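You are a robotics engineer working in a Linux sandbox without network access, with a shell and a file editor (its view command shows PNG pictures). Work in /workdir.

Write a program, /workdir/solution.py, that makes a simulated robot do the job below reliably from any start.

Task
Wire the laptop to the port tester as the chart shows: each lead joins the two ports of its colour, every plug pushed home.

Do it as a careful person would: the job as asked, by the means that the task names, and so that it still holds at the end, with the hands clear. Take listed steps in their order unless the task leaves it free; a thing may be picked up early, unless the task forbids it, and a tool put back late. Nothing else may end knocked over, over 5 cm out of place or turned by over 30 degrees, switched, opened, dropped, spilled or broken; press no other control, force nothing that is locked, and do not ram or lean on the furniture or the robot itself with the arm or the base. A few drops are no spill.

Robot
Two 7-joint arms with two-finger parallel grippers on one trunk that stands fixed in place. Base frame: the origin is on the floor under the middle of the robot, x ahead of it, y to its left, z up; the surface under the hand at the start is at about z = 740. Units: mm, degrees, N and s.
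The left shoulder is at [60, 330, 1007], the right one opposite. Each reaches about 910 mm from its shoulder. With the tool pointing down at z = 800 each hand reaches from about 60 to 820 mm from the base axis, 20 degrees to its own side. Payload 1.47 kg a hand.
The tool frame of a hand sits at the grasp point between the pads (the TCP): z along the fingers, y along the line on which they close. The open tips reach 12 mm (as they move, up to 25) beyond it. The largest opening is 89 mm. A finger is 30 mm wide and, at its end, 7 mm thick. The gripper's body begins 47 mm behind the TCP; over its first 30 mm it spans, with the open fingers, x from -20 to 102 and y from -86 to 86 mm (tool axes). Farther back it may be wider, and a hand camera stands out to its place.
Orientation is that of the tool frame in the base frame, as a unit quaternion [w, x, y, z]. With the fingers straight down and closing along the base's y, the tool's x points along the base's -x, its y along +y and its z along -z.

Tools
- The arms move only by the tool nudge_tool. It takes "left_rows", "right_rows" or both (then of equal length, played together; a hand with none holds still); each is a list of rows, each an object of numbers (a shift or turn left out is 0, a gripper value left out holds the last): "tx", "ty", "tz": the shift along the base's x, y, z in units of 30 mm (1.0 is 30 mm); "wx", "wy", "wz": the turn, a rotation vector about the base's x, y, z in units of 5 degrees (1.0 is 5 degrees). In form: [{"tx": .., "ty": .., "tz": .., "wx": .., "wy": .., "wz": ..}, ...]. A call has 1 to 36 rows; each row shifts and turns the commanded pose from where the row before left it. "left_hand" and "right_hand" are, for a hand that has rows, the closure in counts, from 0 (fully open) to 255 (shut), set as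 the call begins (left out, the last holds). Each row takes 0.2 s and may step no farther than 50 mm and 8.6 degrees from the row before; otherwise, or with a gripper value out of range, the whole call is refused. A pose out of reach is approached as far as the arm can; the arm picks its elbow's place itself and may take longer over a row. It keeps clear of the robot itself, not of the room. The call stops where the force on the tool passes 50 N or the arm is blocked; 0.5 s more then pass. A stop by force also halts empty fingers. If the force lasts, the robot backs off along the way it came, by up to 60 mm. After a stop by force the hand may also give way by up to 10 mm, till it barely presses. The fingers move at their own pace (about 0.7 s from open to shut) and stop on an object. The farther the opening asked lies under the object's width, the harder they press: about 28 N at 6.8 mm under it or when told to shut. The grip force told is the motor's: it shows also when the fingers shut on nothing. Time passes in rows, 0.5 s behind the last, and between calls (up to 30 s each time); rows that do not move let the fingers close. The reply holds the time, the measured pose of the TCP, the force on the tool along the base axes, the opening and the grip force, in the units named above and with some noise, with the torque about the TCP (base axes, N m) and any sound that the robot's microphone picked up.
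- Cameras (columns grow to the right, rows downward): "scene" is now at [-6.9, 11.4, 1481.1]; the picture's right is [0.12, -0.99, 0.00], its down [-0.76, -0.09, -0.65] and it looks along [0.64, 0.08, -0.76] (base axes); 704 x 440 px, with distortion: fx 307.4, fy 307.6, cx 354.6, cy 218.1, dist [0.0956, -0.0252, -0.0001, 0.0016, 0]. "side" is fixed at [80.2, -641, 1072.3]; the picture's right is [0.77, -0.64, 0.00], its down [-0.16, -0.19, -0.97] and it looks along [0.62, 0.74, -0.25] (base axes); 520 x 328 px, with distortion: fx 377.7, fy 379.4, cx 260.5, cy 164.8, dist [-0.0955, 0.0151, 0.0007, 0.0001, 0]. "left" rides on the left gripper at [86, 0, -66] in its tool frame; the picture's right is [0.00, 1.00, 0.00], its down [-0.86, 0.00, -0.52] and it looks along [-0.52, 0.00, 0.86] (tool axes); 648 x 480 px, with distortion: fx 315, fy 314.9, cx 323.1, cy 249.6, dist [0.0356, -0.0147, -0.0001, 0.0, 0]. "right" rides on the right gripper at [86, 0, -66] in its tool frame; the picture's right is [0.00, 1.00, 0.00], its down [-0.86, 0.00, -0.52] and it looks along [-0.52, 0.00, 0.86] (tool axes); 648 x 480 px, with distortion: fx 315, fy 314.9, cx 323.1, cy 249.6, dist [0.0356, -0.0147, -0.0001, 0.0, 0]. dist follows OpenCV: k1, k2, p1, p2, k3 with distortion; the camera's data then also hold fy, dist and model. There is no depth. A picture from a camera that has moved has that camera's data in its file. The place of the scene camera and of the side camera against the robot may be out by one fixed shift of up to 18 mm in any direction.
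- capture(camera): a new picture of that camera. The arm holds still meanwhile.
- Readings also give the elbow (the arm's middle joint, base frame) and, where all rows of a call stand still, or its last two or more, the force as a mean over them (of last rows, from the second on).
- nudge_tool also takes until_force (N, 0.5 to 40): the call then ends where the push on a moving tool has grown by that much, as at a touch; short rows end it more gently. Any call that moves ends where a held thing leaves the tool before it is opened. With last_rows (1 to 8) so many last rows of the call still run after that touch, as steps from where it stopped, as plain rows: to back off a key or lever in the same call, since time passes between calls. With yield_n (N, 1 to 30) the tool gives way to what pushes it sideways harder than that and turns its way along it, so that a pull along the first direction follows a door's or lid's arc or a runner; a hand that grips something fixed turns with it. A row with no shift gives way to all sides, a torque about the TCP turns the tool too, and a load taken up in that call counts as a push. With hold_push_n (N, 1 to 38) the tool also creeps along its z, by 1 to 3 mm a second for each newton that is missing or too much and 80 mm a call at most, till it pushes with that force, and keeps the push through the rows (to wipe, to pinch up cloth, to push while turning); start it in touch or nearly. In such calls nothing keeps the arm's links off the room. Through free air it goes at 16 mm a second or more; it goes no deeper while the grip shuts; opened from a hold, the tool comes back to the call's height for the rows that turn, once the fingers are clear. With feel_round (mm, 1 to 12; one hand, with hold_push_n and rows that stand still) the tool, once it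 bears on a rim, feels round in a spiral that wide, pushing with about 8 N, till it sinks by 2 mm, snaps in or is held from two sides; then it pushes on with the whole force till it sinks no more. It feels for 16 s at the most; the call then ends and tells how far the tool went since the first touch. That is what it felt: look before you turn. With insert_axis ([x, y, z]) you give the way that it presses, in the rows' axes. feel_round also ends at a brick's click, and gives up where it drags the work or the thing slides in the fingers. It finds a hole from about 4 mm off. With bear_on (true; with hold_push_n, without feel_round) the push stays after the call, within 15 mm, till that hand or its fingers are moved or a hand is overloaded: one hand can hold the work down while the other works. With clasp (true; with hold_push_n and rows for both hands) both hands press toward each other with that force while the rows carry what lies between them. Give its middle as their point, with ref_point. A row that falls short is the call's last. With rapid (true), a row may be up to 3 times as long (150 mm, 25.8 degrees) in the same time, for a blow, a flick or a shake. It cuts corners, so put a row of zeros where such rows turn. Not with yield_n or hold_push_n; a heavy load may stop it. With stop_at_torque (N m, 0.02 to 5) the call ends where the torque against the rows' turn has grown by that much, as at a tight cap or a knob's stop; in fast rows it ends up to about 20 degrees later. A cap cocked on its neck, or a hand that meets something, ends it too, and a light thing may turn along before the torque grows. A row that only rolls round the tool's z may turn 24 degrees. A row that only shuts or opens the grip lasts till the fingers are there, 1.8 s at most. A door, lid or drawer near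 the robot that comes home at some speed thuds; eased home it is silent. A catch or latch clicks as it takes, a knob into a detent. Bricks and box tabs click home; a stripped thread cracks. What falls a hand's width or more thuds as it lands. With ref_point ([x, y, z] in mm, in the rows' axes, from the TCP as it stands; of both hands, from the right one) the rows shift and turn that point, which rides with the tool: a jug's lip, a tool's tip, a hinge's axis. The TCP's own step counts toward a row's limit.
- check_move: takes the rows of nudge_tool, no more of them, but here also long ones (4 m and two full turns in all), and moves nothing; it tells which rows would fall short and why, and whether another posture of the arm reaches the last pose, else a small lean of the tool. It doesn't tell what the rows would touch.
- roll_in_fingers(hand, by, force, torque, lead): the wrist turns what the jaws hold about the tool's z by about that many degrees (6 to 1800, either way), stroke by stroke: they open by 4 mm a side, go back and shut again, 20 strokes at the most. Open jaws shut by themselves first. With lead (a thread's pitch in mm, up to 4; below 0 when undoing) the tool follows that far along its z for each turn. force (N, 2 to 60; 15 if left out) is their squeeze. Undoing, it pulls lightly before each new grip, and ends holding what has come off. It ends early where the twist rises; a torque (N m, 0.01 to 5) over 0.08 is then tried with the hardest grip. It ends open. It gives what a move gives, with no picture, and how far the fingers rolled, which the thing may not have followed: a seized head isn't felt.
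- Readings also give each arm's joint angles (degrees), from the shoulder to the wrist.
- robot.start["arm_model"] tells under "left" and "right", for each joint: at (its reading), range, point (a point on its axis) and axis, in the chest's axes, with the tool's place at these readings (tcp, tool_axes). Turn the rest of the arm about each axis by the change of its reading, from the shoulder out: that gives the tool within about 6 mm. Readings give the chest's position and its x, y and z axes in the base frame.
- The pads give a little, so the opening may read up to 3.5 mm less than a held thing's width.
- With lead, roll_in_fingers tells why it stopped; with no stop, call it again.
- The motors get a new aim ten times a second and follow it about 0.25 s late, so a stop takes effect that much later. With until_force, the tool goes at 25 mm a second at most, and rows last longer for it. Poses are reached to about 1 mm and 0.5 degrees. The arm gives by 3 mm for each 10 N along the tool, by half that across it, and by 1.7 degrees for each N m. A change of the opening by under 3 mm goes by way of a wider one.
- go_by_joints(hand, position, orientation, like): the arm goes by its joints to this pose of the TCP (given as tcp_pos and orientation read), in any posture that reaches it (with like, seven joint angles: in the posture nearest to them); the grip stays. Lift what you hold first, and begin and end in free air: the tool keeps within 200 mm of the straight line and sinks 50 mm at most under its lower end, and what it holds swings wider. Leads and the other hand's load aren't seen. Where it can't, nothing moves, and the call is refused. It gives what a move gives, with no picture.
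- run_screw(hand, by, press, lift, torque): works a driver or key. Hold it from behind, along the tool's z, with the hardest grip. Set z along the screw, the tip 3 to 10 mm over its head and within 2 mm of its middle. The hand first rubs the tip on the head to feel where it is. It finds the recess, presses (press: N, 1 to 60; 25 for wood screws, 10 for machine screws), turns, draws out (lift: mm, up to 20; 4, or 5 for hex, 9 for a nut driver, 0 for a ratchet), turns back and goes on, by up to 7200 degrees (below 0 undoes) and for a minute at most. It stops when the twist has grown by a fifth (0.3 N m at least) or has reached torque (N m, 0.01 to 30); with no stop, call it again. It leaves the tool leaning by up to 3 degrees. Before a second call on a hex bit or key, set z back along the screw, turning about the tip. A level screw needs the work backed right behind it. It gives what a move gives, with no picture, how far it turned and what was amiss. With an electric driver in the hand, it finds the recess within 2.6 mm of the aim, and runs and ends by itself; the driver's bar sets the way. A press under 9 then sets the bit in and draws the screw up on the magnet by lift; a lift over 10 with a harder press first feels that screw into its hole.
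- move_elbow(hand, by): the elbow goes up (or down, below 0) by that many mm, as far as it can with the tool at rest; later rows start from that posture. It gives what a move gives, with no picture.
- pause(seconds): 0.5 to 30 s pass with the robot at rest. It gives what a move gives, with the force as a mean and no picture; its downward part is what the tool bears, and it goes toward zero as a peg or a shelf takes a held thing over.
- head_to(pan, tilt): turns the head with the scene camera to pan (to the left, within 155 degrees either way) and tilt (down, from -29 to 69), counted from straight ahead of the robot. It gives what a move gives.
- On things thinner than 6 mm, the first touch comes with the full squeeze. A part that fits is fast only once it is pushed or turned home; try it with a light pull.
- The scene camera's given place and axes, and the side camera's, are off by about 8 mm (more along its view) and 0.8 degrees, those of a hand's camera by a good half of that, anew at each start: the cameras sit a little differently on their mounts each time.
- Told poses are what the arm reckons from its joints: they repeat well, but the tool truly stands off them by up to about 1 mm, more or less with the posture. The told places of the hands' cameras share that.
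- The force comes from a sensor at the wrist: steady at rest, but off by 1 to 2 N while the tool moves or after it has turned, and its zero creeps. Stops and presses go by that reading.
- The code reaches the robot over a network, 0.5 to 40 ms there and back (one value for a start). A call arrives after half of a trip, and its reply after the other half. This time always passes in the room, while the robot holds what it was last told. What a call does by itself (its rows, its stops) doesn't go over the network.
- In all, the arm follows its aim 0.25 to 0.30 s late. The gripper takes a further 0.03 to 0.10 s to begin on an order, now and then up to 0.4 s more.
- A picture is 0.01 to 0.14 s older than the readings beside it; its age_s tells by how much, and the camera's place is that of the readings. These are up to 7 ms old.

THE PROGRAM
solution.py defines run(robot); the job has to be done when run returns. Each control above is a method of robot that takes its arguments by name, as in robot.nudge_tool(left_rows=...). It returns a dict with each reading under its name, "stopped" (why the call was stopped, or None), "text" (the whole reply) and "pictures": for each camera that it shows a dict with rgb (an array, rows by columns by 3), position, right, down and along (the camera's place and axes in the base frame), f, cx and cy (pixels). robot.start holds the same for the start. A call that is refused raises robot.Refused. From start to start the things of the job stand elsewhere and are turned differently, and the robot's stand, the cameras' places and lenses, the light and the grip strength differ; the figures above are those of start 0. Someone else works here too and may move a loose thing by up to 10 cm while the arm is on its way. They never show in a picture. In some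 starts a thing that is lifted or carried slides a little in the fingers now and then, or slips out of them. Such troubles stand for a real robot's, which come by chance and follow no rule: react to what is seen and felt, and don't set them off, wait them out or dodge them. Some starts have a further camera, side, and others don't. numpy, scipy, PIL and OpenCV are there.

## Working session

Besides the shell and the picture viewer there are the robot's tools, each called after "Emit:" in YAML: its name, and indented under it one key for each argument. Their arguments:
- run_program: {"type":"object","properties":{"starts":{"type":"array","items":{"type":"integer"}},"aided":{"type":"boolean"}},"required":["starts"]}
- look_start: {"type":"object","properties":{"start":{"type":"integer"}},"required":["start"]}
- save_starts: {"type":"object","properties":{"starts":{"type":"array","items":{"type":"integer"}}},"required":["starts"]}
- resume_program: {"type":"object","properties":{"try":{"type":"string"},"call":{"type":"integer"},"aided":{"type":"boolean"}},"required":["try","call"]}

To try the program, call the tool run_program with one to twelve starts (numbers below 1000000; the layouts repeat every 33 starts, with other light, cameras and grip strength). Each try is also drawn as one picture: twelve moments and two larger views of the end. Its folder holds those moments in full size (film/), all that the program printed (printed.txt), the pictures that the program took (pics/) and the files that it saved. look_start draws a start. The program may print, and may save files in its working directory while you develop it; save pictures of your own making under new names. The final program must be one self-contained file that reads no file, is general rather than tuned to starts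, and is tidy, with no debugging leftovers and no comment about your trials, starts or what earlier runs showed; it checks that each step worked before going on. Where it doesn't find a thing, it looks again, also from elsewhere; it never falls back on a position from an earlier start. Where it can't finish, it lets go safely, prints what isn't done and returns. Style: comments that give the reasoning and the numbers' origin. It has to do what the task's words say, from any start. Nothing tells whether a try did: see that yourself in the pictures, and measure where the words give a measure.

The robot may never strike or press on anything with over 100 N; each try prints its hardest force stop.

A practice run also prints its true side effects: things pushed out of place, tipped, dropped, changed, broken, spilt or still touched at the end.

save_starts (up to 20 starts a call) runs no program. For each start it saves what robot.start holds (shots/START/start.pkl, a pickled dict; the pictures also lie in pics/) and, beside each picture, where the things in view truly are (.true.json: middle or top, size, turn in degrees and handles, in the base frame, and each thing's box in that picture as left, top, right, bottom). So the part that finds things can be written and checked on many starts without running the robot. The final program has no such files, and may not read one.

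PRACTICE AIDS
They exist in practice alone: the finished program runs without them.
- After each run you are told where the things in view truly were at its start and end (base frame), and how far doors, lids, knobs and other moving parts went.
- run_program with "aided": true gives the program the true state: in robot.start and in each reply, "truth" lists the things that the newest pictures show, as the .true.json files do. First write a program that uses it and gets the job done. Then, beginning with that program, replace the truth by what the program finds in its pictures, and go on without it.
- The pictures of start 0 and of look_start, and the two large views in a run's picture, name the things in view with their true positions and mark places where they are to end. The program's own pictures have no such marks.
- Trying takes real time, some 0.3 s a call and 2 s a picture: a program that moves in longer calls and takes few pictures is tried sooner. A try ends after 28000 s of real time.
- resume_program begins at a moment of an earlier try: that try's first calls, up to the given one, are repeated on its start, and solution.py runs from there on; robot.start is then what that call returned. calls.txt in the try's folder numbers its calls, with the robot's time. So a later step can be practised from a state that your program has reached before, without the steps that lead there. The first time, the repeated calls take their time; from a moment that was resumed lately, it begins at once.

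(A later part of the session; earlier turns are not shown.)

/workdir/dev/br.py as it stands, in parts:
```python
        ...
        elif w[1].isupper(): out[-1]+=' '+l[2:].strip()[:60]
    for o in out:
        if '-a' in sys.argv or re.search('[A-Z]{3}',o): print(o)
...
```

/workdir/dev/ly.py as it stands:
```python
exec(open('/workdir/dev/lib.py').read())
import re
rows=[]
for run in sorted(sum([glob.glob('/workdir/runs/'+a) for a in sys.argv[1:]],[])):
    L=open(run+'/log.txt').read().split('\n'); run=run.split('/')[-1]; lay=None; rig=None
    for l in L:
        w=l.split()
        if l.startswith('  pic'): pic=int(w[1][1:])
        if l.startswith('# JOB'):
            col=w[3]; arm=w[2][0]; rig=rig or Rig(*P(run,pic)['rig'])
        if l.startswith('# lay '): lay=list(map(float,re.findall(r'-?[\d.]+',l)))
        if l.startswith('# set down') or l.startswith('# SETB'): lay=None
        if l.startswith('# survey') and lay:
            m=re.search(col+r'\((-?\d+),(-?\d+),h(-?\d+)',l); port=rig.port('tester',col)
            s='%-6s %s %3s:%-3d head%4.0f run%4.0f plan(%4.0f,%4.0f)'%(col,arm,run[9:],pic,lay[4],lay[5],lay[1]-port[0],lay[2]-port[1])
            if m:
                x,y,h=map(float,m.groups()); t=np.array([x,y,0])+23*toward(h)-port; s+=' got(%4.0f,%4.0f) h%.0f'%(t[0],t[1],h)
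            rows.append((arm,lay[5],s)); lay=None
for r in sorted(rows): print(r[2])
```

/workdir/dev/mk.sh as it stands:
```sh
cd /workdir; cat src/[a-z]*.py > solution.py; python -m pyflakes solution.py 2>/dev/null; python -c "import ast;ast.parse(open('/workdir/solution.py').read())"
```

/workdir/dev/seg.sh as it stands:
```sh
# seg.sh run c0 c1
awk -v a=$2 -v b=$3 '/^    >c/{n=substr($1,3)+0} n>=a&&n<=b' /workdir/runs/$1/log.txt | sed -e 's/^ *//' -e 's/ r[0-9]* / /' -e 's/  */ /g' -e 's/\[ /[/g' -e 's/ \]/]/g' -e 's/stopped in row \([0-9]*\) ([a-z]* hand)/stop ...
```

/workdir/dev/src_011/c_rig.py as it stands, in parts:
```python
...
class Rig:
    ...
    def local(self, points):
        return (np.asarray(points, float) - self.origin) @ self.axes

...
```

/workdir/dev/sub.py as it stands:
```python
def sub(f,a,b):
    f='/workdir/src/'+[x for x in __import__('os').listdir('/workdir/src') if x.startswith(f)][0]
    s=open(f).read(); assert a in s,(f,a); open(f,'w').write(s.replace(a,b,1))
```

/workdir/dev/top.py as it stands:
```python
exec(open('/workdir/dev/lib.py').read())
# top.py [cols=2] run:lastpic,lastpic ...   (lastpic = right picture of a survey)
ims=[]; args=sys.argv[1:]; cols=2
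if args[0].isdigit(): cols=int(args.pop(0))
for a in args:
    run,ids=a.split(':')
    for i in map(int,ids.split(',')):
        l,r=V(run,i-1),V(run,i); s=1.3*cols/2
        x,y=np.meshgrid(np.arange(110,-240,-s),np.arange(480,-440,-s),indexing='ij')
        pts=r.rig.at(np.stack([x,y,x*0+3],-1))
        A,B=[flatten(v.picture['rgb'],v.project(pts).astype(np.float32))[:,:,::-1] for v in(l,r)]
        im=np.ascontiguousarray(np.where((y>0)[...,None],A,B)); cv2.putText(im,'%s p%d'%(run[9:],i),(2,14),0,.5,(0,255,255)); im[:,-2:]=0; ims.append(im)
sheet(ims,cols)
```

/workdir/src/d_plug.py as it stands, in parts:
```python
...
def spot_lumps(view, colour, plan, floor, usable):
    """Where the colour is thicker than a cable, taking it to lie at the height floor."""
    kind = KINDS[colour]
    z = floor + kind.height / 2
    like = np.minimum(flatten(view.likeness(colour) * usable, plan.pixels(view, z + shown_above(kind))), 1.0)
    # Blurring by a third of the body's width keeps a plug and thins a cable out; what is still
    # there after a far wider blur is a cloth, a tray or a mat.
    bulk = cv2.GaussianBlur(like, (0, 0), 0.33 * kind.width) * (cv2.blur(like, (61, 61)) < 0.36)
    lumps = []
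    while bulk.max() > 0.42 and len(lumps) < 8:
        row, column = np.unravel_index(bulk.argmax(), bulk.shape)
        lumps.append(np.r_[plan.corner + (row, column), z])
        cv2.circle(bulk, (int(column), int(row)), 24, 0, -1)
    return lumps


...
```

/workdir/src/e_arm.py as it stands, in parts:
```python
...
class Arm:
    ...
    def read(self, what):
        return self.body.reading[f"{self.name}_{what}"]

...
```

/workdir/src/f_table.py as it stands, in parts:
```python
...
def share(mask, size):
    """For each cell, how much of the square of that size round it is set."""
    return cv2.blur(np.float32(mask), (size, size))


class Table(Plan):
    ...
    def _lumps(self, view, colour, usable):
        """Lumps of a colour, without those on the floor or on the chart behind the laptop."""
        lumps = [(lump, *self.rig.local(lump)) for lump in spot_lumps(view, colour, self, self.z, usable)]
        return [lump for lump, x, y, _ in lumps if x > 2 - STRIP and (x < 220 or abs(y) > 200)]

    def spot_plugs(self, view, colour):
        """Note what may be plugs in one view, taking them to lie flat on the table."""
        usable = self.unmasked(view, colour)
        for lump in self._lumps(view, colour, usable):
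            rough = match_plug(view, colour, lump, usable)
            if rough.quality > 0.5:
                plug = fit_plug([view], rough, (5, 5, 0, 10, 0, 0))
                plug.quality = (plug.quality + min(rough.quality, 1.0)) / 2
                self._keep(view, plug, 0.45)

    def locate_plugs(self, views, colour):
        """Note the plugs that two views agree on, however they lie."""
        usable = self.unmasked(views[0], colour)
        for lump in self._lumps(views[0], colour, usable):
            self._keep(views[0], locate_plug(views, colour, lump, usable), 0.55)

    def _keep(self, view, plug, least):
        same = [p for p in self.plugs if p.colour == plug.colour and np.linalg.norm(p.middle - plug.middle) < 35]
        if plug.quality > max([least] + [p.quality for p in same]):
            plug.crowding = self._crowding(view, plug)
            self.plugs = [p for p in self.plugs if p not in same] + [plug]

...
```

```bash
cd /workdir && cat > /tmp/ed3.py <<'E'
exec(open('/workdir/dev/sub.py').read())
sub('d','''    # Blurring by a third of the body's width keeps a plug and thins a cable out; what is still
    # there after a far wider blur is a cloth, a tray or a mat.
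    bulk = cv2.GaussianBlur(like, (0, 0), 0.33 * kind.width) * (cv2.blur(like, (61, 61)) < 0.36)
''','''    # Blurring by a third of the body's width keeps a plug and thins a cable out. What has over
    # four times a plug's area is a cloth, a tray or some such thing.
    bulk = cv2.GaussianBlur(like, (0, 0), 0.33 * kind.width)
    _, labels = cv2.connectedComponents(np.uint8(cv2.GaussianBlur(like, (0, 0), 7) > 0.3))
    large = (np.bincount(labels.ravel()) > 4 * kind.length * (kind.width + 4))[labels] & (labels > 0)
    bulk[share(large, 15) > 1e-3] = 0
''')
sub('f','abs(y) > 200)]','abs(y) > 230)]')
sub('f','''                self._keep(view, plug, 0.45)''','''                # Among the finished leads a plug may hang well above the table, and then fits badly.
                self._keep(view, plug, 0.45 if self.home and abs(self.rig.local(lump)[1]) < 260 else 0.62)''')
sub('f','usable), 0.55)','usable), 0.65)')
E
python /tmp/ed3.py; python dev/t5.py | cut -c1-900; sh dev/mk.sh
```

```text
['purple(492,102,h185 q0.99 c0.00)', 'purple(794,112,h1 q0.95 c0.00)', 'white(582,243,h180 q1.00 c0.00)', 'white(882,242,h-0 q0.99 c0.00)', 'blue(859,302,h345 q0.96 c0.00)', 'green(755,157,h29 q1.00 c0.00)', 'green(475,54,h204 q1.00 c0.00)', 'yellow(792,-356,h14 q1.00 c0.00)', 'red(878,-396,h13 q1.00 c0.00)', 'red(584,-464,h193 q0.95 c0.00)', 'orange(749,-301,h355 q1.00 c0.00)', 'yellow(587,440,h325 q0.63 c0.00)', 'blue(565,377,h166 q0.98 c0.00)', 'yellow(497,-428,h194 q0.99 c0.00)', 'orange(446,-274,h176 q1.00 c0.00)']
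  # cover {('green', 'purple'): 70, ('purple', 'green'): 60}
6.891574382781982
  # options purple/l/p 90.0 purple/r/p 88.6 yellow/l/p 99.7 yellow/r/p 89.0 white/l/p 92.3 blue/l/p 98.5 green/l/p 87.3 green/r/p 86.7 red/r/p 112.2 orange/r/p 97.7 {'purple': 8.0, 'yellow': 0.0, 'white': 2.0, 'blue': 6.0, 'green': 0.0, 'red': 30.0, 'orange': 18.0}
2.2588376998901367
['purple(759,326,h15 q1.00 c0.00)', 'white(498,419,h185 q1.00 c0.00)', 'white(798,444,h5 q1.00 c0.00)', 'blue(849,480,h-2 q1.00 c0.00)', 'green(546,372,h184 q1.00 c0.00)', 'green(849,390,h3 q1.00 c0.00)', 'yellow(816,-221,h354 q1.00 c0.01)', 'yellow(514,-189,h175 q1.00 c0.00)', 'red(877,-228,h15 q1.00 c0.00)', 'red(585,-304,h193 q0.95 c0.00)', 'orange(765,-153,h348 q1.00 c0.00)', 'purple(468,248,h195 q1.00 c0.00)', 'white(418,708,h90 q0.62 c0.24)', 'blue(546,490,h178 q1.00 c0.00)', 'orange(467,-89,h168 q1.00 c0.00)']
  # cover {}
6.913136720657349
  # options purple/l/p 91.7 purple/r/p 97.5 yellow/l/p 85.4 yellow/r/p 90.9 white/l/p 97.6 blue/l/p 96.3 green/l/p 92.4 red/r/p 94.2 orange/l/p 86.5 orange/r/p 88.1 {'purple': 12.0, 'yellow': 0.0, 'white': 12.0, 'blue': 6.0, 'green': 0.0, 'red': 6.0, 'orange': 6.0}
2.163015365600586
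[(array([ 476.15, -171.19,  754.08,  303.87,  -34.59,   -1.22]), 1.0)] 0.2360858917236328
[(array([452.1 , 217.57, 744.58,  85.49,   4.99,   3.93]), 0.9712838530540466)] 0.17024898529052734
[(array([551.57, 274.08, 750.41,  47.56, -21.66,   0.  ]), 1.0)] 0.5249242782592773
[(array([467.54, 246.9 , 745.33, 194.69,  -0.58,  -9.16]), 0.9741379022598267)] 0.170759916305542
[(array([497.84, 419.25, 746.3 , 184.31,  -2.92, -10.4 ]), 0.9809523820877075)] 0.23240137100219727
```

```bash
cd /workdir && sed -i 's/< 260 else 0.62)/< 260 else 0.7)/' src/f_table.py && sh dev/mk.sh && python -m pyflakes solution.py 2>&1 | head
```

```text
python3.13: No module named pyflakes
```

Emit:
run_program:
  starts: [2,3,5,9,12,17,22,24]
  aided: true

```text
start 2: the program ran to its end; ended at 1004 s after 535 calls; force stops 0; side effects: none; picture: runs/012_start2/film.png
truly, at the start (base frame, mm): yellow lead middle [682.0, -410.0, 743.0]; yellow plug middle [832.0, -431.0, 746.0], turned -98.0 degrees; yellow plug middle [531.0, -390.0, 746.0], turned -98.0 degrees; blue lead middle [690.0, 350.0, 743.0]; blue plug middle [843.0, 351.0, 746.0], turned -89.0 degrees; blue plug middle [536.0, 346.0, 746.0], turned -89.0 degrees; purple lead middle [651.0, 90.0, 743.0]; purple plug middle [801.0, 107.0, 745.0], turned -83.0 degrees; purple plug middle [501.0, 69.0, 745.0], turned -83.0 degrees; red lead middle [608.0, -485.0, 743.0]; red plug middle [760.0, -488.0, 745.0], turned -91.0 degrees; red plug middle [457.0, -482.0, 745.0], turned -91.0 degrees; white lead middle [704.0, 256.0, 743.0]; white plug middle [852.0, 289.0, 745.0], turned -78.0 degrees; white plug middle [556.0, 225.0, 745.0], turned -78.0 degrees; orange lead middle [628.0, -334.0, 743.0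]
truly, at the end (base frame, mm): yellow lead middle [453.0, -22.0, 739.0]; yellow plug middle [362.0, -20.0, 645.0], turned 119.0 degrees; yellow plug middle [597.0, -27.0, 765.0], turned 90.0 degrees; blue lead middle [564.0, -45.0, 774.0]; blue plug middle [678.0, -6.0, 806.0], turned -90.0 degrees; blue plug middle [598.0, -111.0, 766.0], turned 90.0 degrees; purple lead middle [562.0, -26.0, 770.0]; purple plug middle [676.0, -48.0, 806.0], turned -90.0 degrees; purple plug middle [596.0, 15.0, 766.0], turned 90.0 degrees; red lead middle [564.0, -146.0, 791.0]; red plug middle [676.0, -90.0, 806.0], turned -90.0 degrees; red plug middle [596.0, -195.0, 766.0], turned 90.0 degrees; white lead middle [565.0, -114.0, 770.0]; white plug middle [676.0, -132.0, 806.0], turned -90.0 degrees; white plug middle [596.0, -69.0, 766.0], turned 90.0 degrees; orange lead middle [568.0, -223.0, 796.0]
13 home

start 3: the program ran to its end; ended at 991 s after 516 calls; force stops 0; side effects: none; picture: runs/012_start3/film.png
truly, at the start (base frame, mm): yellow lead middle [645.0, -390.0, 743.0]; yellow plug middle [793.0, -354.0, 746.0], turned -76.0 degrees; yellow plug middle [498.0, -427.0, 746.0], turned -76.0 degrees; blue lead middle [713.0, 340.0, 743.0]; blue plug middle [861.0, 301.0, 746.0], turned -104.0 degrees; blue plug middle [563.0, 377.0, 746.0], turned -104.0 degrees; purple lead middle [644.0, 109.0, 744.0]; purple plug middle [795.0, 112.0, 745.0], turned -87.0 degrees; purple plug middle [493.0, 101.0, 745.0], turned -86.0 degrees; red lead middle [731.0, -427.0, 743.0]; red plug middle [879.0, -394.0, 745.0], turned -77.0 degrees; red plug middle [583.0, -461.0, 745.0], turned -77.0 degrees; white lead middle [733.0, 241.0,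 743.0]; white plug middle [884.0, 243.0, 745.0], turned -90.0 degrees; white plug middle [581.0, 243.0, 745.0], turned -90.0 degrees; orange lead middle [599.0, -288.0, 743.0]
truly, at the end (base frame, mm): yellow lead middle [645.0, -390.0, 743.0]; yellow plug middle [793.0, -354.0, 746.0], turned -76.0 degrees; yellow plug middle [498.0, -427.0, 746.0], turned -76.0 degrees; blue lead middle [455.0, -87.0, 742.0]; blue plug middle [368.0, -58.0, 649.0], turned 117.0 degrees; blue plug middle [598.0, -110.0, 766.0], turned 88.0 degrees; purple lead middle [565.0, -34.0, 769.0]; purple plug middle [596.0, 15.0, 767.0], turned -90.0 degrees; purple plug middle [676.0, -48.0, 807.0], turned 90.0 degrees; red lead middle [490.0, -112.0, 757.0]; red plug middle [459.0, 27.0, 745.0], turned -2.0 degrees; red plug middle [596.0, -195.0, 767.0], turned 90.0 degrees; white lead middle [566.0, -114.0, 770.0]; white plug middle [677.0, -132.0, 806.0], turned -90.0 degrees; white plug middle [596.0, -69.0, 766.0], turned 91.0 degrees; orange lead middle [599.0, -288.0, 743.0]
7 home

start 5: the program ran to its end; ended at 738 s after 379 calls; force stops 0; side effects: none; picture: runs/012_start5/film.png
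truly, at the start (base frame, mm): yellow lead middle [749.0, -298.0, 744.0]; yellow plug middle [900.0, -314.0, 746.0], turned -97.0 degrees; yellow plug middle [598.0, -278.0, 746.0], turned -100.0 degrees; blue lead middle [692.0, 433.0, 745.0]; blue plug middle [843.0, 461.0, 746.0], turned -78.0 degrees; blue plug middle [542.0, 402.0, 747.0], turned -79.0 degrees; purple lead middle [614.0, 241.0, 743.0]; purple plug middle [765.0, 257.0, 745.0], turned -84.0 degrees; purple plug middle [464.0, 222.0, 745.0], turned -84.0 degrees; red lead middle [708.0, -284.0, 743.0]; red plug middle [848.0, -226.0, 745.0], turned -68.0 degrees; red plug middle [568.0, -341.0, 745.0], turned -68.0 degrees; white lead middle [638.0, 435.0, 743.0]; white plug middle [786.0, 401.0, 745.0], turned -100.0 degrees; white plug middle [491.0, 473.0, 745.0], turned -102.0 degrees; orange lead middle [628.0, -232.0, 743.0]
truly, at the end (base frame, mm): yellow lead middle [567.0, 168.0, 767.0]; yellow plug middle [677.0, 186.0, 807.0], turned -91.0 degrees; yellow plug middle [597.0, 123.0, 766.0], turned 90.0 degrees; blue lead middle [566.0, 102.0, 770.0]; blue plug middle [679.0, 144.0, 806.0], turned -90.0 degrees; blue plug middle [598.0, 39.0, 766.0], turned 90.0 degrees; purple lead middle [567.0, 144.0, 780.0]; purple plug middle [676.0, 102.0, 807.0], turned -90.0 degrees; purple plug middle [597.0, 165.0, 766.0], turned 90.0 degrees; red lead middle [567.0, 28.0, 773.0]; red plug middle [676.0, 60.0, 806.0], turned -90.0 degrees; red plug middle [596.0, -45.0, 766.0], turned 90.0 degrees; white lead middle [565.0, 33.0, 769.0]; white plug middle [676.0, 18.0, 806.0], turned -90.0 degrees; white plug middle [597.0, 81.0, 766.0], turned 90.0 degrees; orange lead middle [572.0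, -80.0, 786.0]
14 home

start 9: the program ran to its end; ended at 952 s after 517 calls; force stops 0; side effects: none; picture: runs/012_start9/film.png
truly, at the start (base frame, mm): yellow lead middle [647.0, -309.0, 743.0]; yellow plug middle [796.0, -337.0, 746.0], turned -97.0 degrees; yellow plug middle [498.0, -287.0, 746.0], turned -92.0 degrees; blue lead middle [708.0, 406.0, 743.0]; blue plug middle [860.0, 384.0, 746.0], turned -98.0 degrees; blue plug middle [555.0, 425.0, 746.0], turned -98.0 degrees; purple lead middle [637.0, 234.0, 743.0]; purple plug middle [784.0, 272.0, 745.0], turned -75.0 degrees; purple plug middle [491.0, 192.0, 745.0], turned -75.0 degrees; red lead middle [612.0, -319.0, 744.0]; red plug middle [759.0, -283.0, 745.0], turned -79.0 degrees; red plug middle [466.0, -344.0, 745.0], turned -89.0 degrees; white lead middle [599.0, 300.0, 743.0]; white plug middle [743.0, 348.0, 745.0], turned -72.0 degrees; white plug middle [455.0, 255.0, 745.0], turned -72.0 degrees; orange lead middle [732.0, -308.0, 744.0]
truly, at the end (base frame, mm): yellow lead middle [453.0, 63.0, 739.0]; yellow plug middle [361.0, 49.0, 646.0], turned 133.0 degrees; yellow plug middle [597.0, 73.0, 766.0], turned 90.0 degrees; blue lead middle [563.0, 54.0, 777.0]; blue plug middle [678.0, 94.0, 806.0], turned -90.0 degrees; blue plug middle [599.0, -11.0, 766.0], turned 90.0 degrees; purple lead middle [574.0, 108.0, 788.0]; purple plug middle [676.0, 52.0, 806.0], turned -90.0 degrees; purple plug middle [597.0, 115.0, 766.0], turned 90.0 degrees; red lead middle [569.0, -22.0, 771.0]; red plug middle [676.0, 10.0, 806.0], turned -90.0 degrees; red plug middle [596.0, -95.0, 766.0], turned 90.0 degrees; white lead middle [566.0, -18.0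, 768.0]; white plug middle [677.0, -32.0, 806.0], turned -90.0 degrees; white plug middle [596.0, 31.0, 766.0], turned 90.0 degrees; orange lead middle [568.0, -123.0, 794.0]
11 home

start 12: the program ran to its end; ended at 1009 s after 517 calls; force stops 0; side effects: none; picture: runs/012_start12/film.png
truly, at the start (base frame, mm): yellow lead middle [639.0, -193.0, 743.0]; yellow plug middle [790.0, -205.0, 746.0], turned -95.0 degrees; yellow plug middle [487.0, -182.0, 746.0], turned -94.0 degrees; blue lead middle [675.0, 508.0, 743.0]; blue plug middle [828.0, 504.0, 746.0], turned -91.0 degrees; blue plug middle [521.0, 509.0, 746.0], turned -91.0 degrees; purple lead middle [618.0, 310.0, 743.0]; purple plug middle [769.0, 317.0, 745.0], turned -87.0 degrees; purple plug middle [466.0, 300.0, 745.0], turned -87.0 degrees; red lead middle [671.0, -309.0, 743.0]; red plug middle [822.0, -300.0, 745.0], turned -87.0 degrees; red plug middle [520.0, -318.0, 745.0], turned -87.0 degrees; white lead middle [714.0, 411.0, 743.0]; white plug middle [865.0, 415.0, 745.0], turned -89.0 degrees; white plug middle [562.0, 409.0, 745.0], turned -89.0 degrees; orange lead middle [739.0, -135.0, 743.0]
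truly, at the end (base frame, mm): yellow lead middle [452.0, 171.0, 739.0]; yellow plug middle [360.0, 167.0, 645.0], turned 125.0 degrees; yellow plug middle [597.0, 173.0, 766.0], turned 90.0 degrees; blue lead middle [566.0, 150.0, 772.0]; blue plug middle [678.0, 194.0, 806.0], turned -90.0 degrees; blue plug middle [598.0, 89.0, 766.0], turned 90.0 degrees; purple lead middle [567.0, 194.0, 781.0]; purple plug middle [676.0, 152.0, 807.0], turned -90.0 degrees; purple plug middle [597.0, 215.0, 766.0], turned 90.0 degrees; red lead middle [566.0, 73.0, 773.0]; red plug middle [676.0, 110.0, 805.0], turned -90.0 degrees; red plug middle [597.0, 5.0, 766.0], turned 90.0 degrees; white lead middle [565.0, 105.0, 778.0]; white plug middle [677.0, 68.0, 806.0], turned -90.0 degrees; white plug middle [597.0, 131.0, 766.0], turned 90.0 degrees; orange lead middle [739.0, -135.0, 743.0]
10 home

start 17: the program ran to its end; ended at 985 s after 533 calls; force stops 0; side effects: none; picture: runs/012_start17/film.png
truly, at the start (base frame, mm): yellow lead middle [723.0, -303.0, 743.0]; yellow plug middle [874.0, -286.0, 746.0], turned -84.0 degrees; yellow plug middle [573.0, -320.0, 746.0], turned -84.0 degrees; blue lead middle [693.0, 342.0, 745.0]; blue plug middle [841.0, 384.0, 747.0], turned -71.0 degrees; blue plug middle [543.0, 308.0, 746.0], turned -80.0 degrees; purple lead middle [715.0, 247.0, 743.0]; purple plug middle [866.0, 238.0, 745.0], turned -93.0 degrees; purple plug middle [564.0, 254.0, 745.0], turned -95.0 degrees; red lead middle [653.0, -360.0, 743.0]; red plug middle [803.0, -381.0, 745.0], turned -98.0 degrees; red plug middle [503.0, -339.0, 745.0], turned -98.0 degrees; white lead middle [735.0, 365.0, 743.0]; white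 plug middle [872.0, 301.0, 745.0], turned -110.0 degrees; white plug middle [599.0, 434.0, 745.0], turned -111.0 degrees; orange lead middle [643.0, -200.0, 743.0]
truly, at the end (base frame, mm): yellow lead middle [453.0, 79.0, 740.0]; yellow plug middle [362.0, 82.0, 645.0], turned 119.0 degrees; yellow plug middle [597.0, 73.0, 766.0], turned 90.0 degrees; blue lead middle [564.0, 55.0, 773.0]; blue plug middle [679.0, 94.0, 806.0], turned -90.0 degrees; blue plug middle [598.0, -11.0, 766.0], turned 90.0 degrees; purple lead middle [563.0, 72.0, 771.0]; purple plug middle [676.0, 52.0, 806.0], turned -90.0 degrees; purple plug middle [596.0, 115.0, 766.0], turned 90.0 degrees; red lead middle [564.0, -46.0, 793.0]; red plug middle [676.0, 10.0, 806.0], turned -90.0 degrees; red plug middle [596.0, -95.0, 766.0], turned 90.0 degrees; white lead middle [570.0, 22.0, 785.0]; white plug middle [676.0, -32.0, 806.0], turned -91.0 degrees; white plug middle [597.0, 31.0, 766.0], turned 90.0 degrees; orange lead middle [569.0, -126.0, 793.0]
13 home

start 22: the program ran to its end; ended at 767 s after 391 calls; force stops 0; side effects: none; picture: runs/012_start22/film.png
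truly, at the start (base frame, mm): yellow lead middle [685.0, -405.0, 743.0]; yellow plug middle [827.0, -460.0, 746.0], turned -113.0 degrees; yellow plug middle [547.0, -342.0, 746.0], turned -120.0 degrees; blue lead middle [629.0, 241.0, 743.0]; blue plug middle [781.0, 266.0, 746.0], turned -80.0 degrees; blue plug middle [479.0, 213.0, 746.0], turned -80.0 degrees; purple lead middle [615.0, 39.0, 743.0]; purple plug middle [766.0, 48.0, 745.0], turned -86.0 degrees; purple plug middle [464.0, 26.0, 745.0], turned -86.0 degrees; red lead middle [703.0, -546.0, 743.0]; red plug middle [848.0, -590.0, 745.0], turned -107.0 degrees; red plug middle [558.0, -503.0, 745.0], turned -107.0 degrees; white lead middle [682.0, 145.0, 743.0]; white plug middle [833.0, 140.0, 745.0], turned -92.0 degrees; white plug middle [531.0, 153.0, 745.0], turned -92.0 degrees; orange lead middle [605.0, -437.0, 744.0]
truly, at the end (base frame, mm): yellow lead middle [563.0, -106.0, 786.0]; yellow plug middle [677.0, -64.0, 806.0], turned -90.0 degrees; yellow plug middle [597.0, -127.0, 766.0], turned 90.0 degrees; blue lead middle [569.0, -165.0, 785.0]; blue plug middle [678.0, -106.0, 807.0], turned -89.0 degrees; blue plug middle [598.0, -211.0, 766.0], turned 90.0 degrees; purple lead middle [566.0, -126.0, 767.0]; purple plug middle [676.0, -148.0, 807.0], turned -90.0 degrees; purple plug middle [596.0, -85.0, 766.0], turned 90.0 degrees; red lead middle [570.0, -241.0, 784.0]; red plug middle [676.0, -190.0, 807.0], turned -90.0 degrees; red plug middle [596.0, -295.0, 766.0], turned 90.0 degrees; white lead middle [565.0, -214.0, 771.0]; white plug middle [676.0, -232.0, 807.0], turned -90.0 degrees; white plug middle [596.0, -169.0, 766.0], turned 90.0 degrees; orange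 lead middle [568.0, -324.0, 794.0]
14 home

start 24: the program ran to its end; ended at 1218 s after 618 calls; force stops 0; side effects: none; picture: runs/012_start24/film.png
truly, at the start (base frame, mm): yellow lead middle [697.0, -318.0, 743.0]; yellow plug middle [846.0, -336.0, 746.0], turned -110.0 degrees; yellow plug middle [547.0, -334.0, 746.0], turned -82.0 degrees; blue lead middle [709.0, 387.0, 743.0]; blue plug middle [851.0, 331.0, 746.0], turned -111.0 degrees; blue plug middle [565.0, 440.0, 746.0], turned -111.0 degrees; purple lead middle [592.0, 160.0, 743.0]; purple plug middle [736.0, 206.0, 745.0], turned -72.0 degrees; purple plug middle [449.0, 110.0, 745.0], turned -72.0 degrees; red lead middle [598.0, -298.0, 744.0]; red plug middle [737.0, -354.0, 745.0], turned -119.0 degrees; red plug middle [451.0, -269.0, 745.0], turned -96.0 degrees; white lead middle [679.0, 259.0, 743.0]; white plug middle [823.0, 218.0, 745.0], turned -98.0 degrees; white plug middle [542.0, 324.0, 745.0], turned -114.0 degrees; orange lead middle [600.0, -238.0, 743.0]
truly, at the end (base frame, mm): yellow lead middle [697.0, -318.0, 743.0]; yellow plug middle [846.0, -336.0, 746.0], turned -110.0 degrees; yellow plug middle [547.0, -334.0, 746.0], turned -82.0 degrees; blue lead middle [564.0, 55.0, 773.0]; blue plug middle [679.0, 94.0, 806.0], turned -90.0 degrees; blue plug middle [598.0, -11.0, 766.0], turned 90.0 degrees; purple lead middle [531.0, 25.0, 749.0]; purple plug middle [542.0, -119.0, 745.0], turned -163.0 degrees; purple plug middle [596.0, 115.0, 766.0], turned 90.0 degrees; red lead middle [565.0, -24.0, 779.0]; red plug middle [596.0, -95.0, 767.0], turned -90.0 degrees; red plug middle [676.0, 10.0, 806.0], turned 90.0 degrees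; white lead middle [577.0, 39.0, 785.0]; white plug middle [676.0, -32.0, 806.0], turned -90.0 degrees; white plug middle [540.0, 13.0, 750.0], turned 18.0 degrees; orange lead middle [567.0, -123.0, 795.0]
11 home
```

```bash
cd /workdir && cat > /tmp/e.py <<'E'
s=open('/workdir/dev/br.py').read()
a=s.index('    for o in out:')
s=s[:a]+'''    last=None
    for o in out:
        o=o.replace('SETBACK it is no longer where it was seen','GONE').replace("the fingers don't hold what they should",'grip')
        key=' '.join(o.split()[2:])
        if key==last: print('"',end=''); continue
        last=key
        if '-a' in sys.argv or re.search('[A-Z]{3}',o): print('\\n'+o,end='')
        elif o[0]=='p': print(' | ok',*o.split()[2:5],end='')
    print()
'''
open('/workdir/dev/br.py','w').write(s)
E
python /tmp/e.py; python dev/br.py -a 012_start5 012_start22; python dev/br.py 012_start{2,3,9,12,17,24}; python dev/ly.py '012_*'
```

```text
== 012_start22

cover orange yellow: 67 yellow orange: 2
p18 c43 r green T z0.5 r-0/0 q0.93 t-0.49 w10.9 h(0.2,2) lay22 h(0.4,0) in6 s0.4
p24 c67 r green L z0.0 r-0/0 q0.96 t0.0 w10.9 h(1.0,2) h(1.2,0) in5 s0.8
p30 c89 r purple T z0.3 r-1/1 q0.83 t-0.61 w20.0 h(0.2,-1) lay12 h(0.2,-2) in3 s-0.4
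p36 c114 r purple L z1.1 r0/0 q0.98 t-1.64 w20.0 h(-0.4,-3) h(-0.4,-3) in-0 s-0.4
p42 c136 r white T z0.0 r1/-2 q0.99 t-0.4 w16.1 h(0.6,-1) lay0 h(0.4,-2) in3 s0.3
p48 c160 l white L z0.0 r3/4 q0.83 t0.2 w16.1 SETDOWN
p52 c176 r white L z0.0 r-0/-1 q0.86 t-0.3 w16.1 h(1.4,2)MOVED h(0.0,-2) in0 s-1.4
p58 c198 r yellow T z0.7 r-1/-0 q0.98 t-0.82 w11.7 h(-0.4,-0) lay0 h(0.2,-0) in1 s-1.2
p64 c223 r yellow L z0.0 r0/-0 q0.95 t-0.4 w12.0 h(0.6,-0) h(0.4,-2) in5 s-1.4
p70 c245 r blue T z0.7 r-0/1 q0.93 t-0.92 w15.1 h(-0.6,-3) lay14 h(-0.6,-3) in8 s0.1
p76 c269 r blue L z0.1 r-1/1 q0.97 t-0.31 w15.1 h(0.2,-2) h(0.2,-2) in1 s-1.1
p82 c292 r red T z0.5 r0/-0 q0.84 t-0.96 w16.1 h(-0.8,-0) lay61 h(-0.6,-3) in3 s0.6
p88 c316 r red L z0.0 r-0/-0 q0.97 t-0.3 w16.1 h(0.2,0) h(0.0,-3) in0 s-0.9
p94 c338 r orange T z0.6 r0/-1 q0.88 t-1.02 w13.3 h(-0.2,4) lay7 h(0.4,3) in-2 s-0.6
p100 c362 r orange L z0.4 r0/-1 q0.96 t-0.7 w13.3 h(0.2,1) h(0.6,1) in2 s-0.2
== 012_start5

cover blue white: 15 white blue: 2 yellow red: 29
p18 c43 r yellow T z0.0 r-1/-0 q0.95 t0.1 w12.0 h(1.8,1)MOVED lay4 h(0.4,0) in6 s-1.6
p24 c67 l yellow L z0.0 r-1/-0 q0.98 t-0.3 w12.0 h(0.6,-2) h(0.6,-1) in2 s-1.7
p30 c89 l purple T z1.0 r-0/1 q0.99 t-1.11 w20.0 h(-0.4,-3) lay0 h(0.0,-1) in3 s-0.2
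p36 c113 l purple L z0.0 r2/-1 q0.97 t-0.5 w20.0 h(-0.2,-3) h(-0.2,-5) in1 s-1.2
p42 c135 l blue T z0.1 r1/1 q0.96 t-0.21 w14.8 h(0.0,-4) lay16 h(0.0,-5) in7 s0.1
p48 c160 l blue L z0.0 r-0/0 q0.96 t-0.4 w15.2 h(0.8,0) h(0.6,-3) in8 s0.1
p54 c182 l white T z0.6 r-1/-2 q1.00 t-0.73 w16.0 h(0.4,-1) lay0 h(0.4,-2) in3 s0.4
p60 c206 r white L z0.0 r0/-2 q0.92 t-0.1 w16.0 h(1.2,1) h(1.0,-0) in0 s-1.4
p66 c227 r red T z0.0 r-1/1 q0.95 t-0.1 w16.0 h(0.6,-1) lay31 h(0.6,-2) in3 s0.7
p72 c251 l red L z1.1 r-0/2 q0.98 t-0.98 w16.0 h(-0.2,0) h(-0.4,-3) in1 s-1.4
p78 c272 r orange T z0.2 r-2/1 q0.89 t-0.07 w12.8 h(0.6,2) lay15 h(0.8,2) in1 s-0.5
p84 c296 r orange L z0.0 r-0/-1 q0.96 t-0.1 w13.2 h(1.0,2) h(1.2,2) in1 s-1.5
p90 c317 l green T z0.8 r-1/0 q1.00 t-0.8 w10.8 h(0.2,-1) lay46 h(0.4,-1) in7 s-0.1
p96 c342 r green L z0.0 r-0/-0 q0.98 z0.0 r-1/-0 q0.95 t0.5 w10.8 h(0.8,6) h(0.8,1) in7 s0.0
== 012_start12
 | ok l yellow T
p24 c67 l yellow L GONE
p31 c81 l yellow L GONE
p38 c95 l yellow L GONE
p45 c109 r yellow L GONE
p52 c123 l yellow L CABLE GONE
p59 c138 l yellow L CABLE GONE
p66 c152 l yellow L CABLE GONE
p73 c166 l yellow L CABLE GONE
p80 c181 l yellow L GONE
p87 c195 l yellow L CABLE GONE
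p94 c210 l yellow L CABLE GONE
p101 c225 l yellow L GONE | ok l purple T | ok l purple L | ok l blue T
p126 c309 l blue L CABLE t0.1 w2.8 SETDOWN | ok l blue L | ok l white T | ok l white L | ok r red T | ok l red L
p162 c444 l yellow L GONE | ok l green T
p175 c483 r green L GONE
p182 c497 r green L GONE
== 012_start17
 | ok l green T
p24 c67 r green L z0.0 r-1/-0 q0.99 t0.0 w10.8 h(1.2,4) h(1.6,1)MOVED in8 s-1.8 | ok l white T | ok l white L | ok l purple T | ok r purple L | ok r yellow T
p60 c204 l yellow L GONE
p67 c218 l yellow L GONE
p74 c233 l yellow L CABLE GONE
p81 c247 l yellow L GONE
p88 c261 l yellow L CABLE GONE
p95 c275 l yellow L CABLE GONE
p102 c290 l yellow L GONE
p109 c304 l yellow L CABLE GONE
p116 c318 l yellow L GONE
p123 c332 l yellow L GONE | ok l blue T | ok l blue L | ok r red T | ok r red L | ok r orange T | ok r orange L
p166 c483 l yellow L GONE
p173 c499 l yellow L CABLE GONE
p180 c513 l yellow L CABLE GONE
== 012_start2
 | ok r purple T | ok r purple L
p30 c88 r green T z0.7 r-0/0 q1.00 t-0.69 w10.8 h(-0.2,0) lay12 h(3.2,5)MOVED in8 s-1.1 | ok r green L
p42 c134 l white T z0.0 r-1/-2 q1.00 t-0.5 w16.0 h(1.4,-1)MOVED lay4 h(0.0,0) in4 s-1.0
p48 c158 l white L z0.0 r0/-1 q0.84 t-0.2 w16.0 SETDOWN
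p52 c174 r white L z0.0 r6/6 q0.97 t-0.2 w16.0 h(-1.4,-7)MOVED h(0.0,0) in4 s-0.6 | ok r yellow T
p64 c221 l yellow L GONE
p71 c235 l yellow L GONE
p78 c250 l yellow L GONE
p85 c264 l yellow L CABLE GONE
p92 c278 l yellow L CABLE GONE
p99 c292 l yellow L GONE
p106 c306 l yellow L CABLE GONE
p113 c321 l yellow L CABLE GONE
p120 c335 l yellow L GONE
p127 c349 l yellow L GONE | ok l blue T | ok l blue L | ok r red T | ok r red L | ok r orange T | ok r orange L
p170 c499 l yellow L CABLE GONE
p177 c514 l yellow L CABLE GONE
== 012_start24
 | ok l purple T
p24 c67 r purple L z0.0 r2/0 q0.96 t-0.2 w20.0 h(-0.2,-3) h(-0.2,-5) in2 s6.6 NOSNAP h(0.0,-3) in1 s5.7 NOSNAP HELD it doesn't go in SETDOWN
p31 c97 r purple L z0.0 r1/-0 q0.96 t-0.2 w20.0 h(0.4,-1) h(0.4,-4) in3 JAM 5.13 s4.2 NOSNAP HELD stopped on the way SETDOWN
p37 c123 r purple L z0.2 r2/-0 q0.94 t-0.26 w20.0 h(-0.2,-2) h(-0.2,-5) in0 s6.3 NOSNAP HELD stopped on the way SETDOWN
p43 c147 r purple L CABLE t-0.1 w3.2 SETDOWN
p49 c167 r purple L z0.0 r1/-1 q0.96 t-0.1 w20.0 h(0.4,-1) h(0.2,-4) in2 s5.6 NOSNAP h(0.4,-4) in3 JAM 4.52 s4.3 NOSNAP HELD stopped on the way SETDOWN
p56 c199 r purple L CABLE t-0.1 w3.2 SETDOWN
p62 c219 r purple L CABLE t0.2 w3.2 SETDOWN
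p68 c239 r purple L CABLE t0.1 w3.6 SETDOWN
p74 c259 r purple L CABLE GONE
p81 c273 r purple L CABLE GONE
p88 c287 r purple L CABLE GONE
p95 c301 r purple L CABLE GONE
p102 c316 r purple L CABLE GONE
p109 c330 r purple L CABLE GONE | ok l blue T | ok l blue L | ok l green T | ok r green L | ok l white T | ok l white L
p158 c493 r purple L CABLE t4.6 w13.6 SETBACK a finger has landed on something | ok r red T | ok l red L | ok r orange T | ok r orange L
== 012_start3

p18 c43 r purple T z0.2 r0/1 q0.98 t-0.43 w19.9 h(-0.6,-3) lay5 h(-0.2,-3) in5 JAM 2.43 s-1.1 NOSNAP h(0.0,-2) in4 JAM 2.43 s-0.7 NOSNAP HELD it doesn't go in SETDOWN | ok r purple T | ok r purple L | ok r green T
p43 c148 r green L GONE
p50 c162 r green L GONE
p57 c176 r green L GONE
p64 c191 r green L GONE
p71 c205 r green L CABLE GONE
p78 c219 r green L CABLE GONE
p85 c234 r green L CABLE GONE
p92 c248 r green L CABLE GONE
p99 c262 r green L CABLE GONE
p106 c277 r green L CABLE GONE
p113 c291 r green L GONE
p120 c305 r green L GONE | ok l white T
p133 c345 l white L z0.0 r-0/3 q0.75 t-0.1 w16.0 SETDOWN
p137 c361 r white L z0.0 r6/6 q0.92 t0.0 w16.0 h(-1.8,-9)MOVED h(0.2,4) in1 s-1.5
p143 c384 r green L GONE
p150 c398 l blue T z0.0 r2/2 q0.96 t0.0 w14.8 h(-0.2,-5) lay4 h(0.0,-5) in6 JAM 2.19 s-0.3
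p156 c424 l blue L GONE
p163 c438 l blue L CABLE GONE
p170 c452 l blue L CABLE t0.1 w2.7 SETDOWN
p174 c469 l blue L CABLE GONE | ok r red T
== 012_start9

p18 c43 r white T z0.0 r-0/-1 q1.00 t0.0 w15.8 h(3.0,12)MOVED lay5 h(-2.6,-10)MOVED in3 s-0.5 | ok r white L | ok r red T | ok l red L | ok r yellow T
p48 c157 l yellow L GONE
p55 c171 l yellow L CABLE GONE
p62 c186 l yellow L CABLE GONE
p69 c200 l yellow L GONE
p76 c214 l yellow L CABLE GONE
p83 c228 l yellow L CABLE GONE
p90 c243 l yellow L CABLE GONE
p97 c257 l yellow L CABLE GONE
p104 c271 l yellow L GONE | ok r orange T | ok r orange L
p123 c330 l yellow L CABLE GONE
p130 c345 l yellow L GONE | ok l purple T | ok l purple L | ok l blue T | ok l blue L
p163 c453 l yellow L GONE
p170 c468 l yellow L GONE
p177 c482 l yellow L GONE
p184 c497 l yellow L GONE
blue   l   2:140 head   9 run -89 plan( -41, 270) got( -76, 210) h53
blue   l  17:136 head  19 run -89 plan( -41, 271) got( -59, 228) h52
green  l  17:24  head  13 run -83 plan( -69, 269) got(-129, 255) h87
blue   l   9:155 head  17 run -77 plan( -97, 263) got(-129, 206) h66
green  l  24:138 head  12 run -77 plan( -97, 263) got(-142, 241) h82
purple l   9:143 head  31 run -77 plan( -97, 263) got( -87, 240) h66
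white  l   2:48  head  11 run -77 plan( -97, 263) got(-104, 230) h63
white  l   3:133 head  11 run -77 plan( -97, 264) got(-102, 233) h63
white  l  24:152 head  21 run -77 plan( -97, 263) got(-102, 239) h69
blue   l   3:156 head   6 run -75 plan(-106, 262) got( -34,   9) h2
green  l   5:96  head  17 run -73 plan(-116, 258) got(-148, 248) h92
white  l  17:36  head  21 run -73 plan(-115, 259) got( -99, 233) h62
blue   l  24:126 head  15 run -71 plan(-124, 255) got(-125, 226) h73
purple l  17:48  head  63 run  63 plan(-159,-240) got(-173,-236) h267
blue   l   5:48  head  67 run  67 plan(-142,-249) got(-178,-235) h267
green  l  12:175 head  69 run  69 plan(-132,-252) got( -34, -26) h352
white  l   5:60  head  75 run  75 plan(-106,-261) got(-107,-261) h282
blue   l  12:126 head  77 run  77 plan( -96,-263) got( -38,-242) h306
purple l   5:36  head  77 run  77 plan( -97,-264) got( -82,-246) h297
purple l  12:114 head  77 run  77 plan( -96,-263) got( -90,-237) h297
purple l  24:24  head  77 run  77 plan( -97,-264) got( -83,-240) h299
white  l  12:144 head  77 run  77 plan( -96,-263) got( -88,-262) h287
yellow l  12:24  head  83 run  83 plan( -68,-268) got(-217,   3) h166
blue   r  22:76  head -89 run -89 plan( -40, 269) got(-125, 246) h81
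white  r  22:48  head -89 run -89 plan( -40, 269) got( -40, 234) h49
yellow r  22:64  head -85 run -85 plan( -59, 268) got(-120, 251) h85
green  r  22:24  head -81 run -81 plan( -78, 266) got( -78, 231) h61
green  r   3:43  head -79 run -79 plan( -87, 266) got( -34, -21) h358
green  r   2:36  head -75 run -75 plan(-106, 261) got(-166, 245) h96
purple r  22:36  head -67 run -67 plan(-141, 248) got(-162, 233) h89
red    r   9:36  head -67 run -67 plan(-141, 248) got(-142, 242) h85
red    r   3:190 head -65 run -65 plan(-150, 245) got(-151, 246) h87
red    r  24:175 head -63 run -63 plan(-158, 240) got(-156, 247) h93
red    r   5:72  head -61 run -61 plan(-168, 236) got(-157, 238) h85
red    r  22:88  head -59 run -59 plan(-175, 231) got(-181, 239) h97
yellow r  17:60  head  -8 run  67 plan(-142,-248) got(-216,  20) h166
orange r  24:187 head -33 run  69 plan(-133,-252) got(-142,-244) h276
red    r  12:156 head -17 run  73 plan(-114,-258) got(-119,-239) h287
purple r   2:24  head -16 run  75 plan(-106,-261) got(-102,-234) h297
purple r   3:31  head -16 run  75 plan(-106,-260) got( -72,-197) h320
yellow r   2:64  head -21 run  75 plan(-106,-261) got(-102,   8) h9
orange r   2:164 head -46 run  77 plan( -97,-263) got(-101,-249) h286
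orange r   5:84  head -28 run  77 plan( -98,-264) got(-101,-239) h293
orange r   9:117 head -34 run  77 plan( -97,-263) got(-101,-238) h291
orange r  17:160 head -34 run  77 plan( -96,-262) got(-103,-252) h285
orange r  22:100 head -57 run  77 plan( -97,-264) got(-103,-252) h286
red    r  17:148 head -29 run  77 plan( -96,-262) got( -57, -10) h-11
white  r   9:24  head -15 run  77 plan( -97,-263) got( -93,-246) h291
red    r   2:152 head -41 run  81 plan( -79,-267) got( -84,-230) h292
yellow r   9:48  head -11 run  81 plan( -78,-267) got(-104, -13) h8
yellow r   5:24  head  -7 run  83 plan( -69,-268) got(-164,-250) h264
```

```bash
cd /workdir && sh dev/seg.sh 012_start24 77 92 260; sh dev/seg.sh 012_start3 58 72 260;  python dev/top.py 2 012_start24:24,31 012_start12:24,126 012_start17:60 012_start3:43,156 012_start5:24
```

```text
>c77 t146 r [511.9 -98. 766.3] h-61 e [-0.1 0.2 0.6] [0. 0. 0.] F [0.2, 0.5, 0.3] w 28.0 [6 27 21 120 -17 36 -80] 
>c78 t147 r [511.9 -98. 766.4] h-61 e [-0.1 0.2 0.6] [0. 0. 0.] F [0.1, 0.5, 0.9] w 20.0 [6 27 21 120 -16 36 -80] 
# grasp purple touched -0.2 w 20.0 23.6 1.3
pic p027 right
# inhand -0.2 -3.13 0.69 [6.72 0. -20.98 0. 1.63 0.]
>c80 t151 r [637.8 52.3 827.7] h0 e [0.2 -0.3 0.1] [0.2 0.1 -0.] F [-1.5, 0.9, -1.0] w 20.0 [19 61 30 52 -26 74 -137] 
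pic p028 right
# inhand -0.2 -4.63 0.63 [6.72 0. -20.98 0. 1.63 0.]
>c82 t152 r [656.8 52.3 827.7] h0 e [0.2 -1.1 -0.2] [-0.2 -0. -0.] F [-1.6, 0.8, -1.1] w 20.0 [23 68 29 38 -26 80 -140] 
>c83 t154 r [675.8 52.1 827.6] h0 e [-12.6 0. 0.7] [-0.2 -0. 0.1] F [-0.1, 0.4, 0.5] w 20.0 [26 74 28 24 -26 86 -143] stop6: touch
# contact laptop purple short 6.59 tip 9.0 off [-6.59 -0.24 0.64]
>c84 t166 r [663.2 52.1 828.3] h0 e [0. 0. 0.] [-0. -0. -0.1] F [-1.5, -1.1, 2.6] w 20.0 [26 74 28 24 -26 86 -142] 
# pushed laptop purple short 6.59 False off [-6.59 -0.24 0.64]
>c85 t167 r [662.7 52.1 828.3] h0 e [0.5 0. 0.] [-0. -0. -0.1] F [-1.6, -1.0, 2.7] w 20.0 [26 74 28 24 -26 86 -142] 
>c86 t168 r [637.8 52.3 827.7] h0 e [0.4 0.2 -1.2] [0.1 0.3 0.1] F [-0.3, 0.0, -0.2] w 20.0 [18 62 33 51 -29 75 -136] 
pic p029 right
# inhand 0.0 -3.13 0.62 [6.72 0. -20.98 0. 1.63 0.]
>c88 t170 r [656.8 52.3 827.7] h0 e [0. 0.5 -1.1] [0.1 0.3 0.1] F [0.1, 0.1, -0.1] w 20.0 [22 68 32 37 -29 81 -139] 
>c89 t171 r [675.8 52.5 827.4] h0 e [-13.8 0.1 0.5] [0.1 0.1 0.1] F [-0.3, -0.2, 1.5] w 20.0 [24 72 31 30 -29 84 -141] stop5: touch
# contact laptop purple short 7.79 tip 9.0 off [-7.79 0.26 0.24]
>c90 t194 r [662. 52.6 827.9] h0 e [2.1 -0.5 -0.2] [0.2 -0. 0.3] F [-3.2, 0.2, 1.3] w 20.0 [26 75 30 23 -27 86 -143] 
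# pushed laptop purple short 5.69 False off [-5.69 -0.24 0.04]
>c91 t195 r [663.6 52.1 827.7] h0 e [0.5 -0.1 0.1] [0.2 -0. 0.4] F [-2.1, 1.8, 1.1] w 20.0 [27 76 30 22 -27 87 -144] 
>c92 t196 r [637.8 52.3 827.7] h0 e [3.8 -1. 0.2] [-0. 0.1 -0.3] F [0.2, -0.1, -0.2] w 20.0 [20 62 30 50 -26 75 -137] 
# HELD it doesn't go in
# set down [551. -123. 767.5] -80.46 19.97 reach 255.0 tail 30.0
>c58 t113 r [555.4 13.5 862.2] h0 e [-0.1 -0.5 0.2] [-0.1 -0.2 -0.3] F [0.2, -0.3, -0.1] w 19.9 [11 35 30 91 -20 59 -133] 
>c59 t115 r [558.2 13.5 786.6] h-0 e [0.6 -0.5 -0.3] [-0.1 0. -0.1] F [0.0, -0.2, 0.0] w 19.9 [13 42 27 92 -23 52 -131] 
pic p022 right
# inhand -0.2 -3.3 0.67 [6.31 -0. -20.34 0. 0.3 0.]
>c61 t116 r [577.2 13.5 786.6] h-0 e [-0.7 -0.2 -0.6] [-0.2 0. -0.1] F [-0.8, -0.4, -0.2] w 19.9 [13 45 27 88 -23 54 -133] 
>c62 t118 r [596. 13.4 786.4] h-0 e [-10.2 0.6 0.4] [-0.1 0.3 0.1] F [1.0, 1.1, -0.2] w 19.9 [13 46 27 85 -23 55 -134] stop9: touch
# contact tester purple short 4.43 tip 9.0 off [-4.42 0.56 0.22]
>c63 t120 r [604.2 14. 786.8] h0 e [-16.4 -0.1 0.1] [0. 0.2 0.1] F [-0.6, 0.6, 0.1] w 19.9 [13 47 27 84 -23 56 -134] stop8: touch
# JAM 2.43
>c64 t121 r [580.2 13.5 786.6] h0 e [0.4 -0.4 -0.2] [0. -0.5 0.] F [0.0, 0.1, -0.2] w 19.9 [13 45 27 87 -23 54 -133] 
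>c65 t134 r [580.3 13.4 786.5] h0 e [11. 0.8 4.1] [-0.7 8.3 -0.7] F [-2.2, -0.7, -0.2] w 19.9 [14 54 28 70 -19 69 -138] stop3: it sank and bears again, or is held from two sides; the commanded pose is now the measured one
# pushed tester purple short -1.07 False off [1.08 0.76 4.02]
>c66 t135 r [590.8 14.2 790.6] h-1 e [0.5 -0. 0.] [-0. -0. -0.] F [-2.2, -0.6, -0.5] w 19.9 [14 54 28 70 -19 69 -138] 
>c67 t137 r [558.2 13.5 786.6] h-0 e [0.5 -0.6 0.] [-0. 0. -0.1] F [0.1, 0.3, -0.6] w 19.9 [12 42 28 92 -23 51 -131] 
pic p023 right
# inhand 0.0 -1.8 0.73 [6.31 -0. -20.34 0. 0.3 0.]
>c69 t138 r [577.2 13.5 786.6] h-0 e [-0.8 0.4 -0.8] [-0. 0.2 -0.1] F [0.2, -0.4, -0.2] w 19.9 [13 45 27 88 -23 53 -133] 
>c70 t140 r [596. 13.5 786.4] h-0 e [-10.8 0.5 0.2] [0. 0. 0.1] F [2.9, 1.4, -0.8] w 19.9 [13 46 27 85 -24 54 -134] stop8: touch
# contact tester purple short 5.03 tip 9.0 off [-5.02 0.56 0.02]
>c71 t142 r [604.2 14. 786.6] h0 e [-16.4 0. 0.3] [0. -0. -0.] F [-0.3, 0.4, 0.1] w 19.9 [13 47 27 84 -24 55 -134] stop8: touch
# JAM 2.43
>c72 t143 r [580.2 13.5 786.6] h0 e [-0.3 -0.1 -0.8] [-0.1 -0. -0.1] F [0.0, 0.0, 0.0] w 19.9 [13 45 27 87 -24 54 -133] 
```

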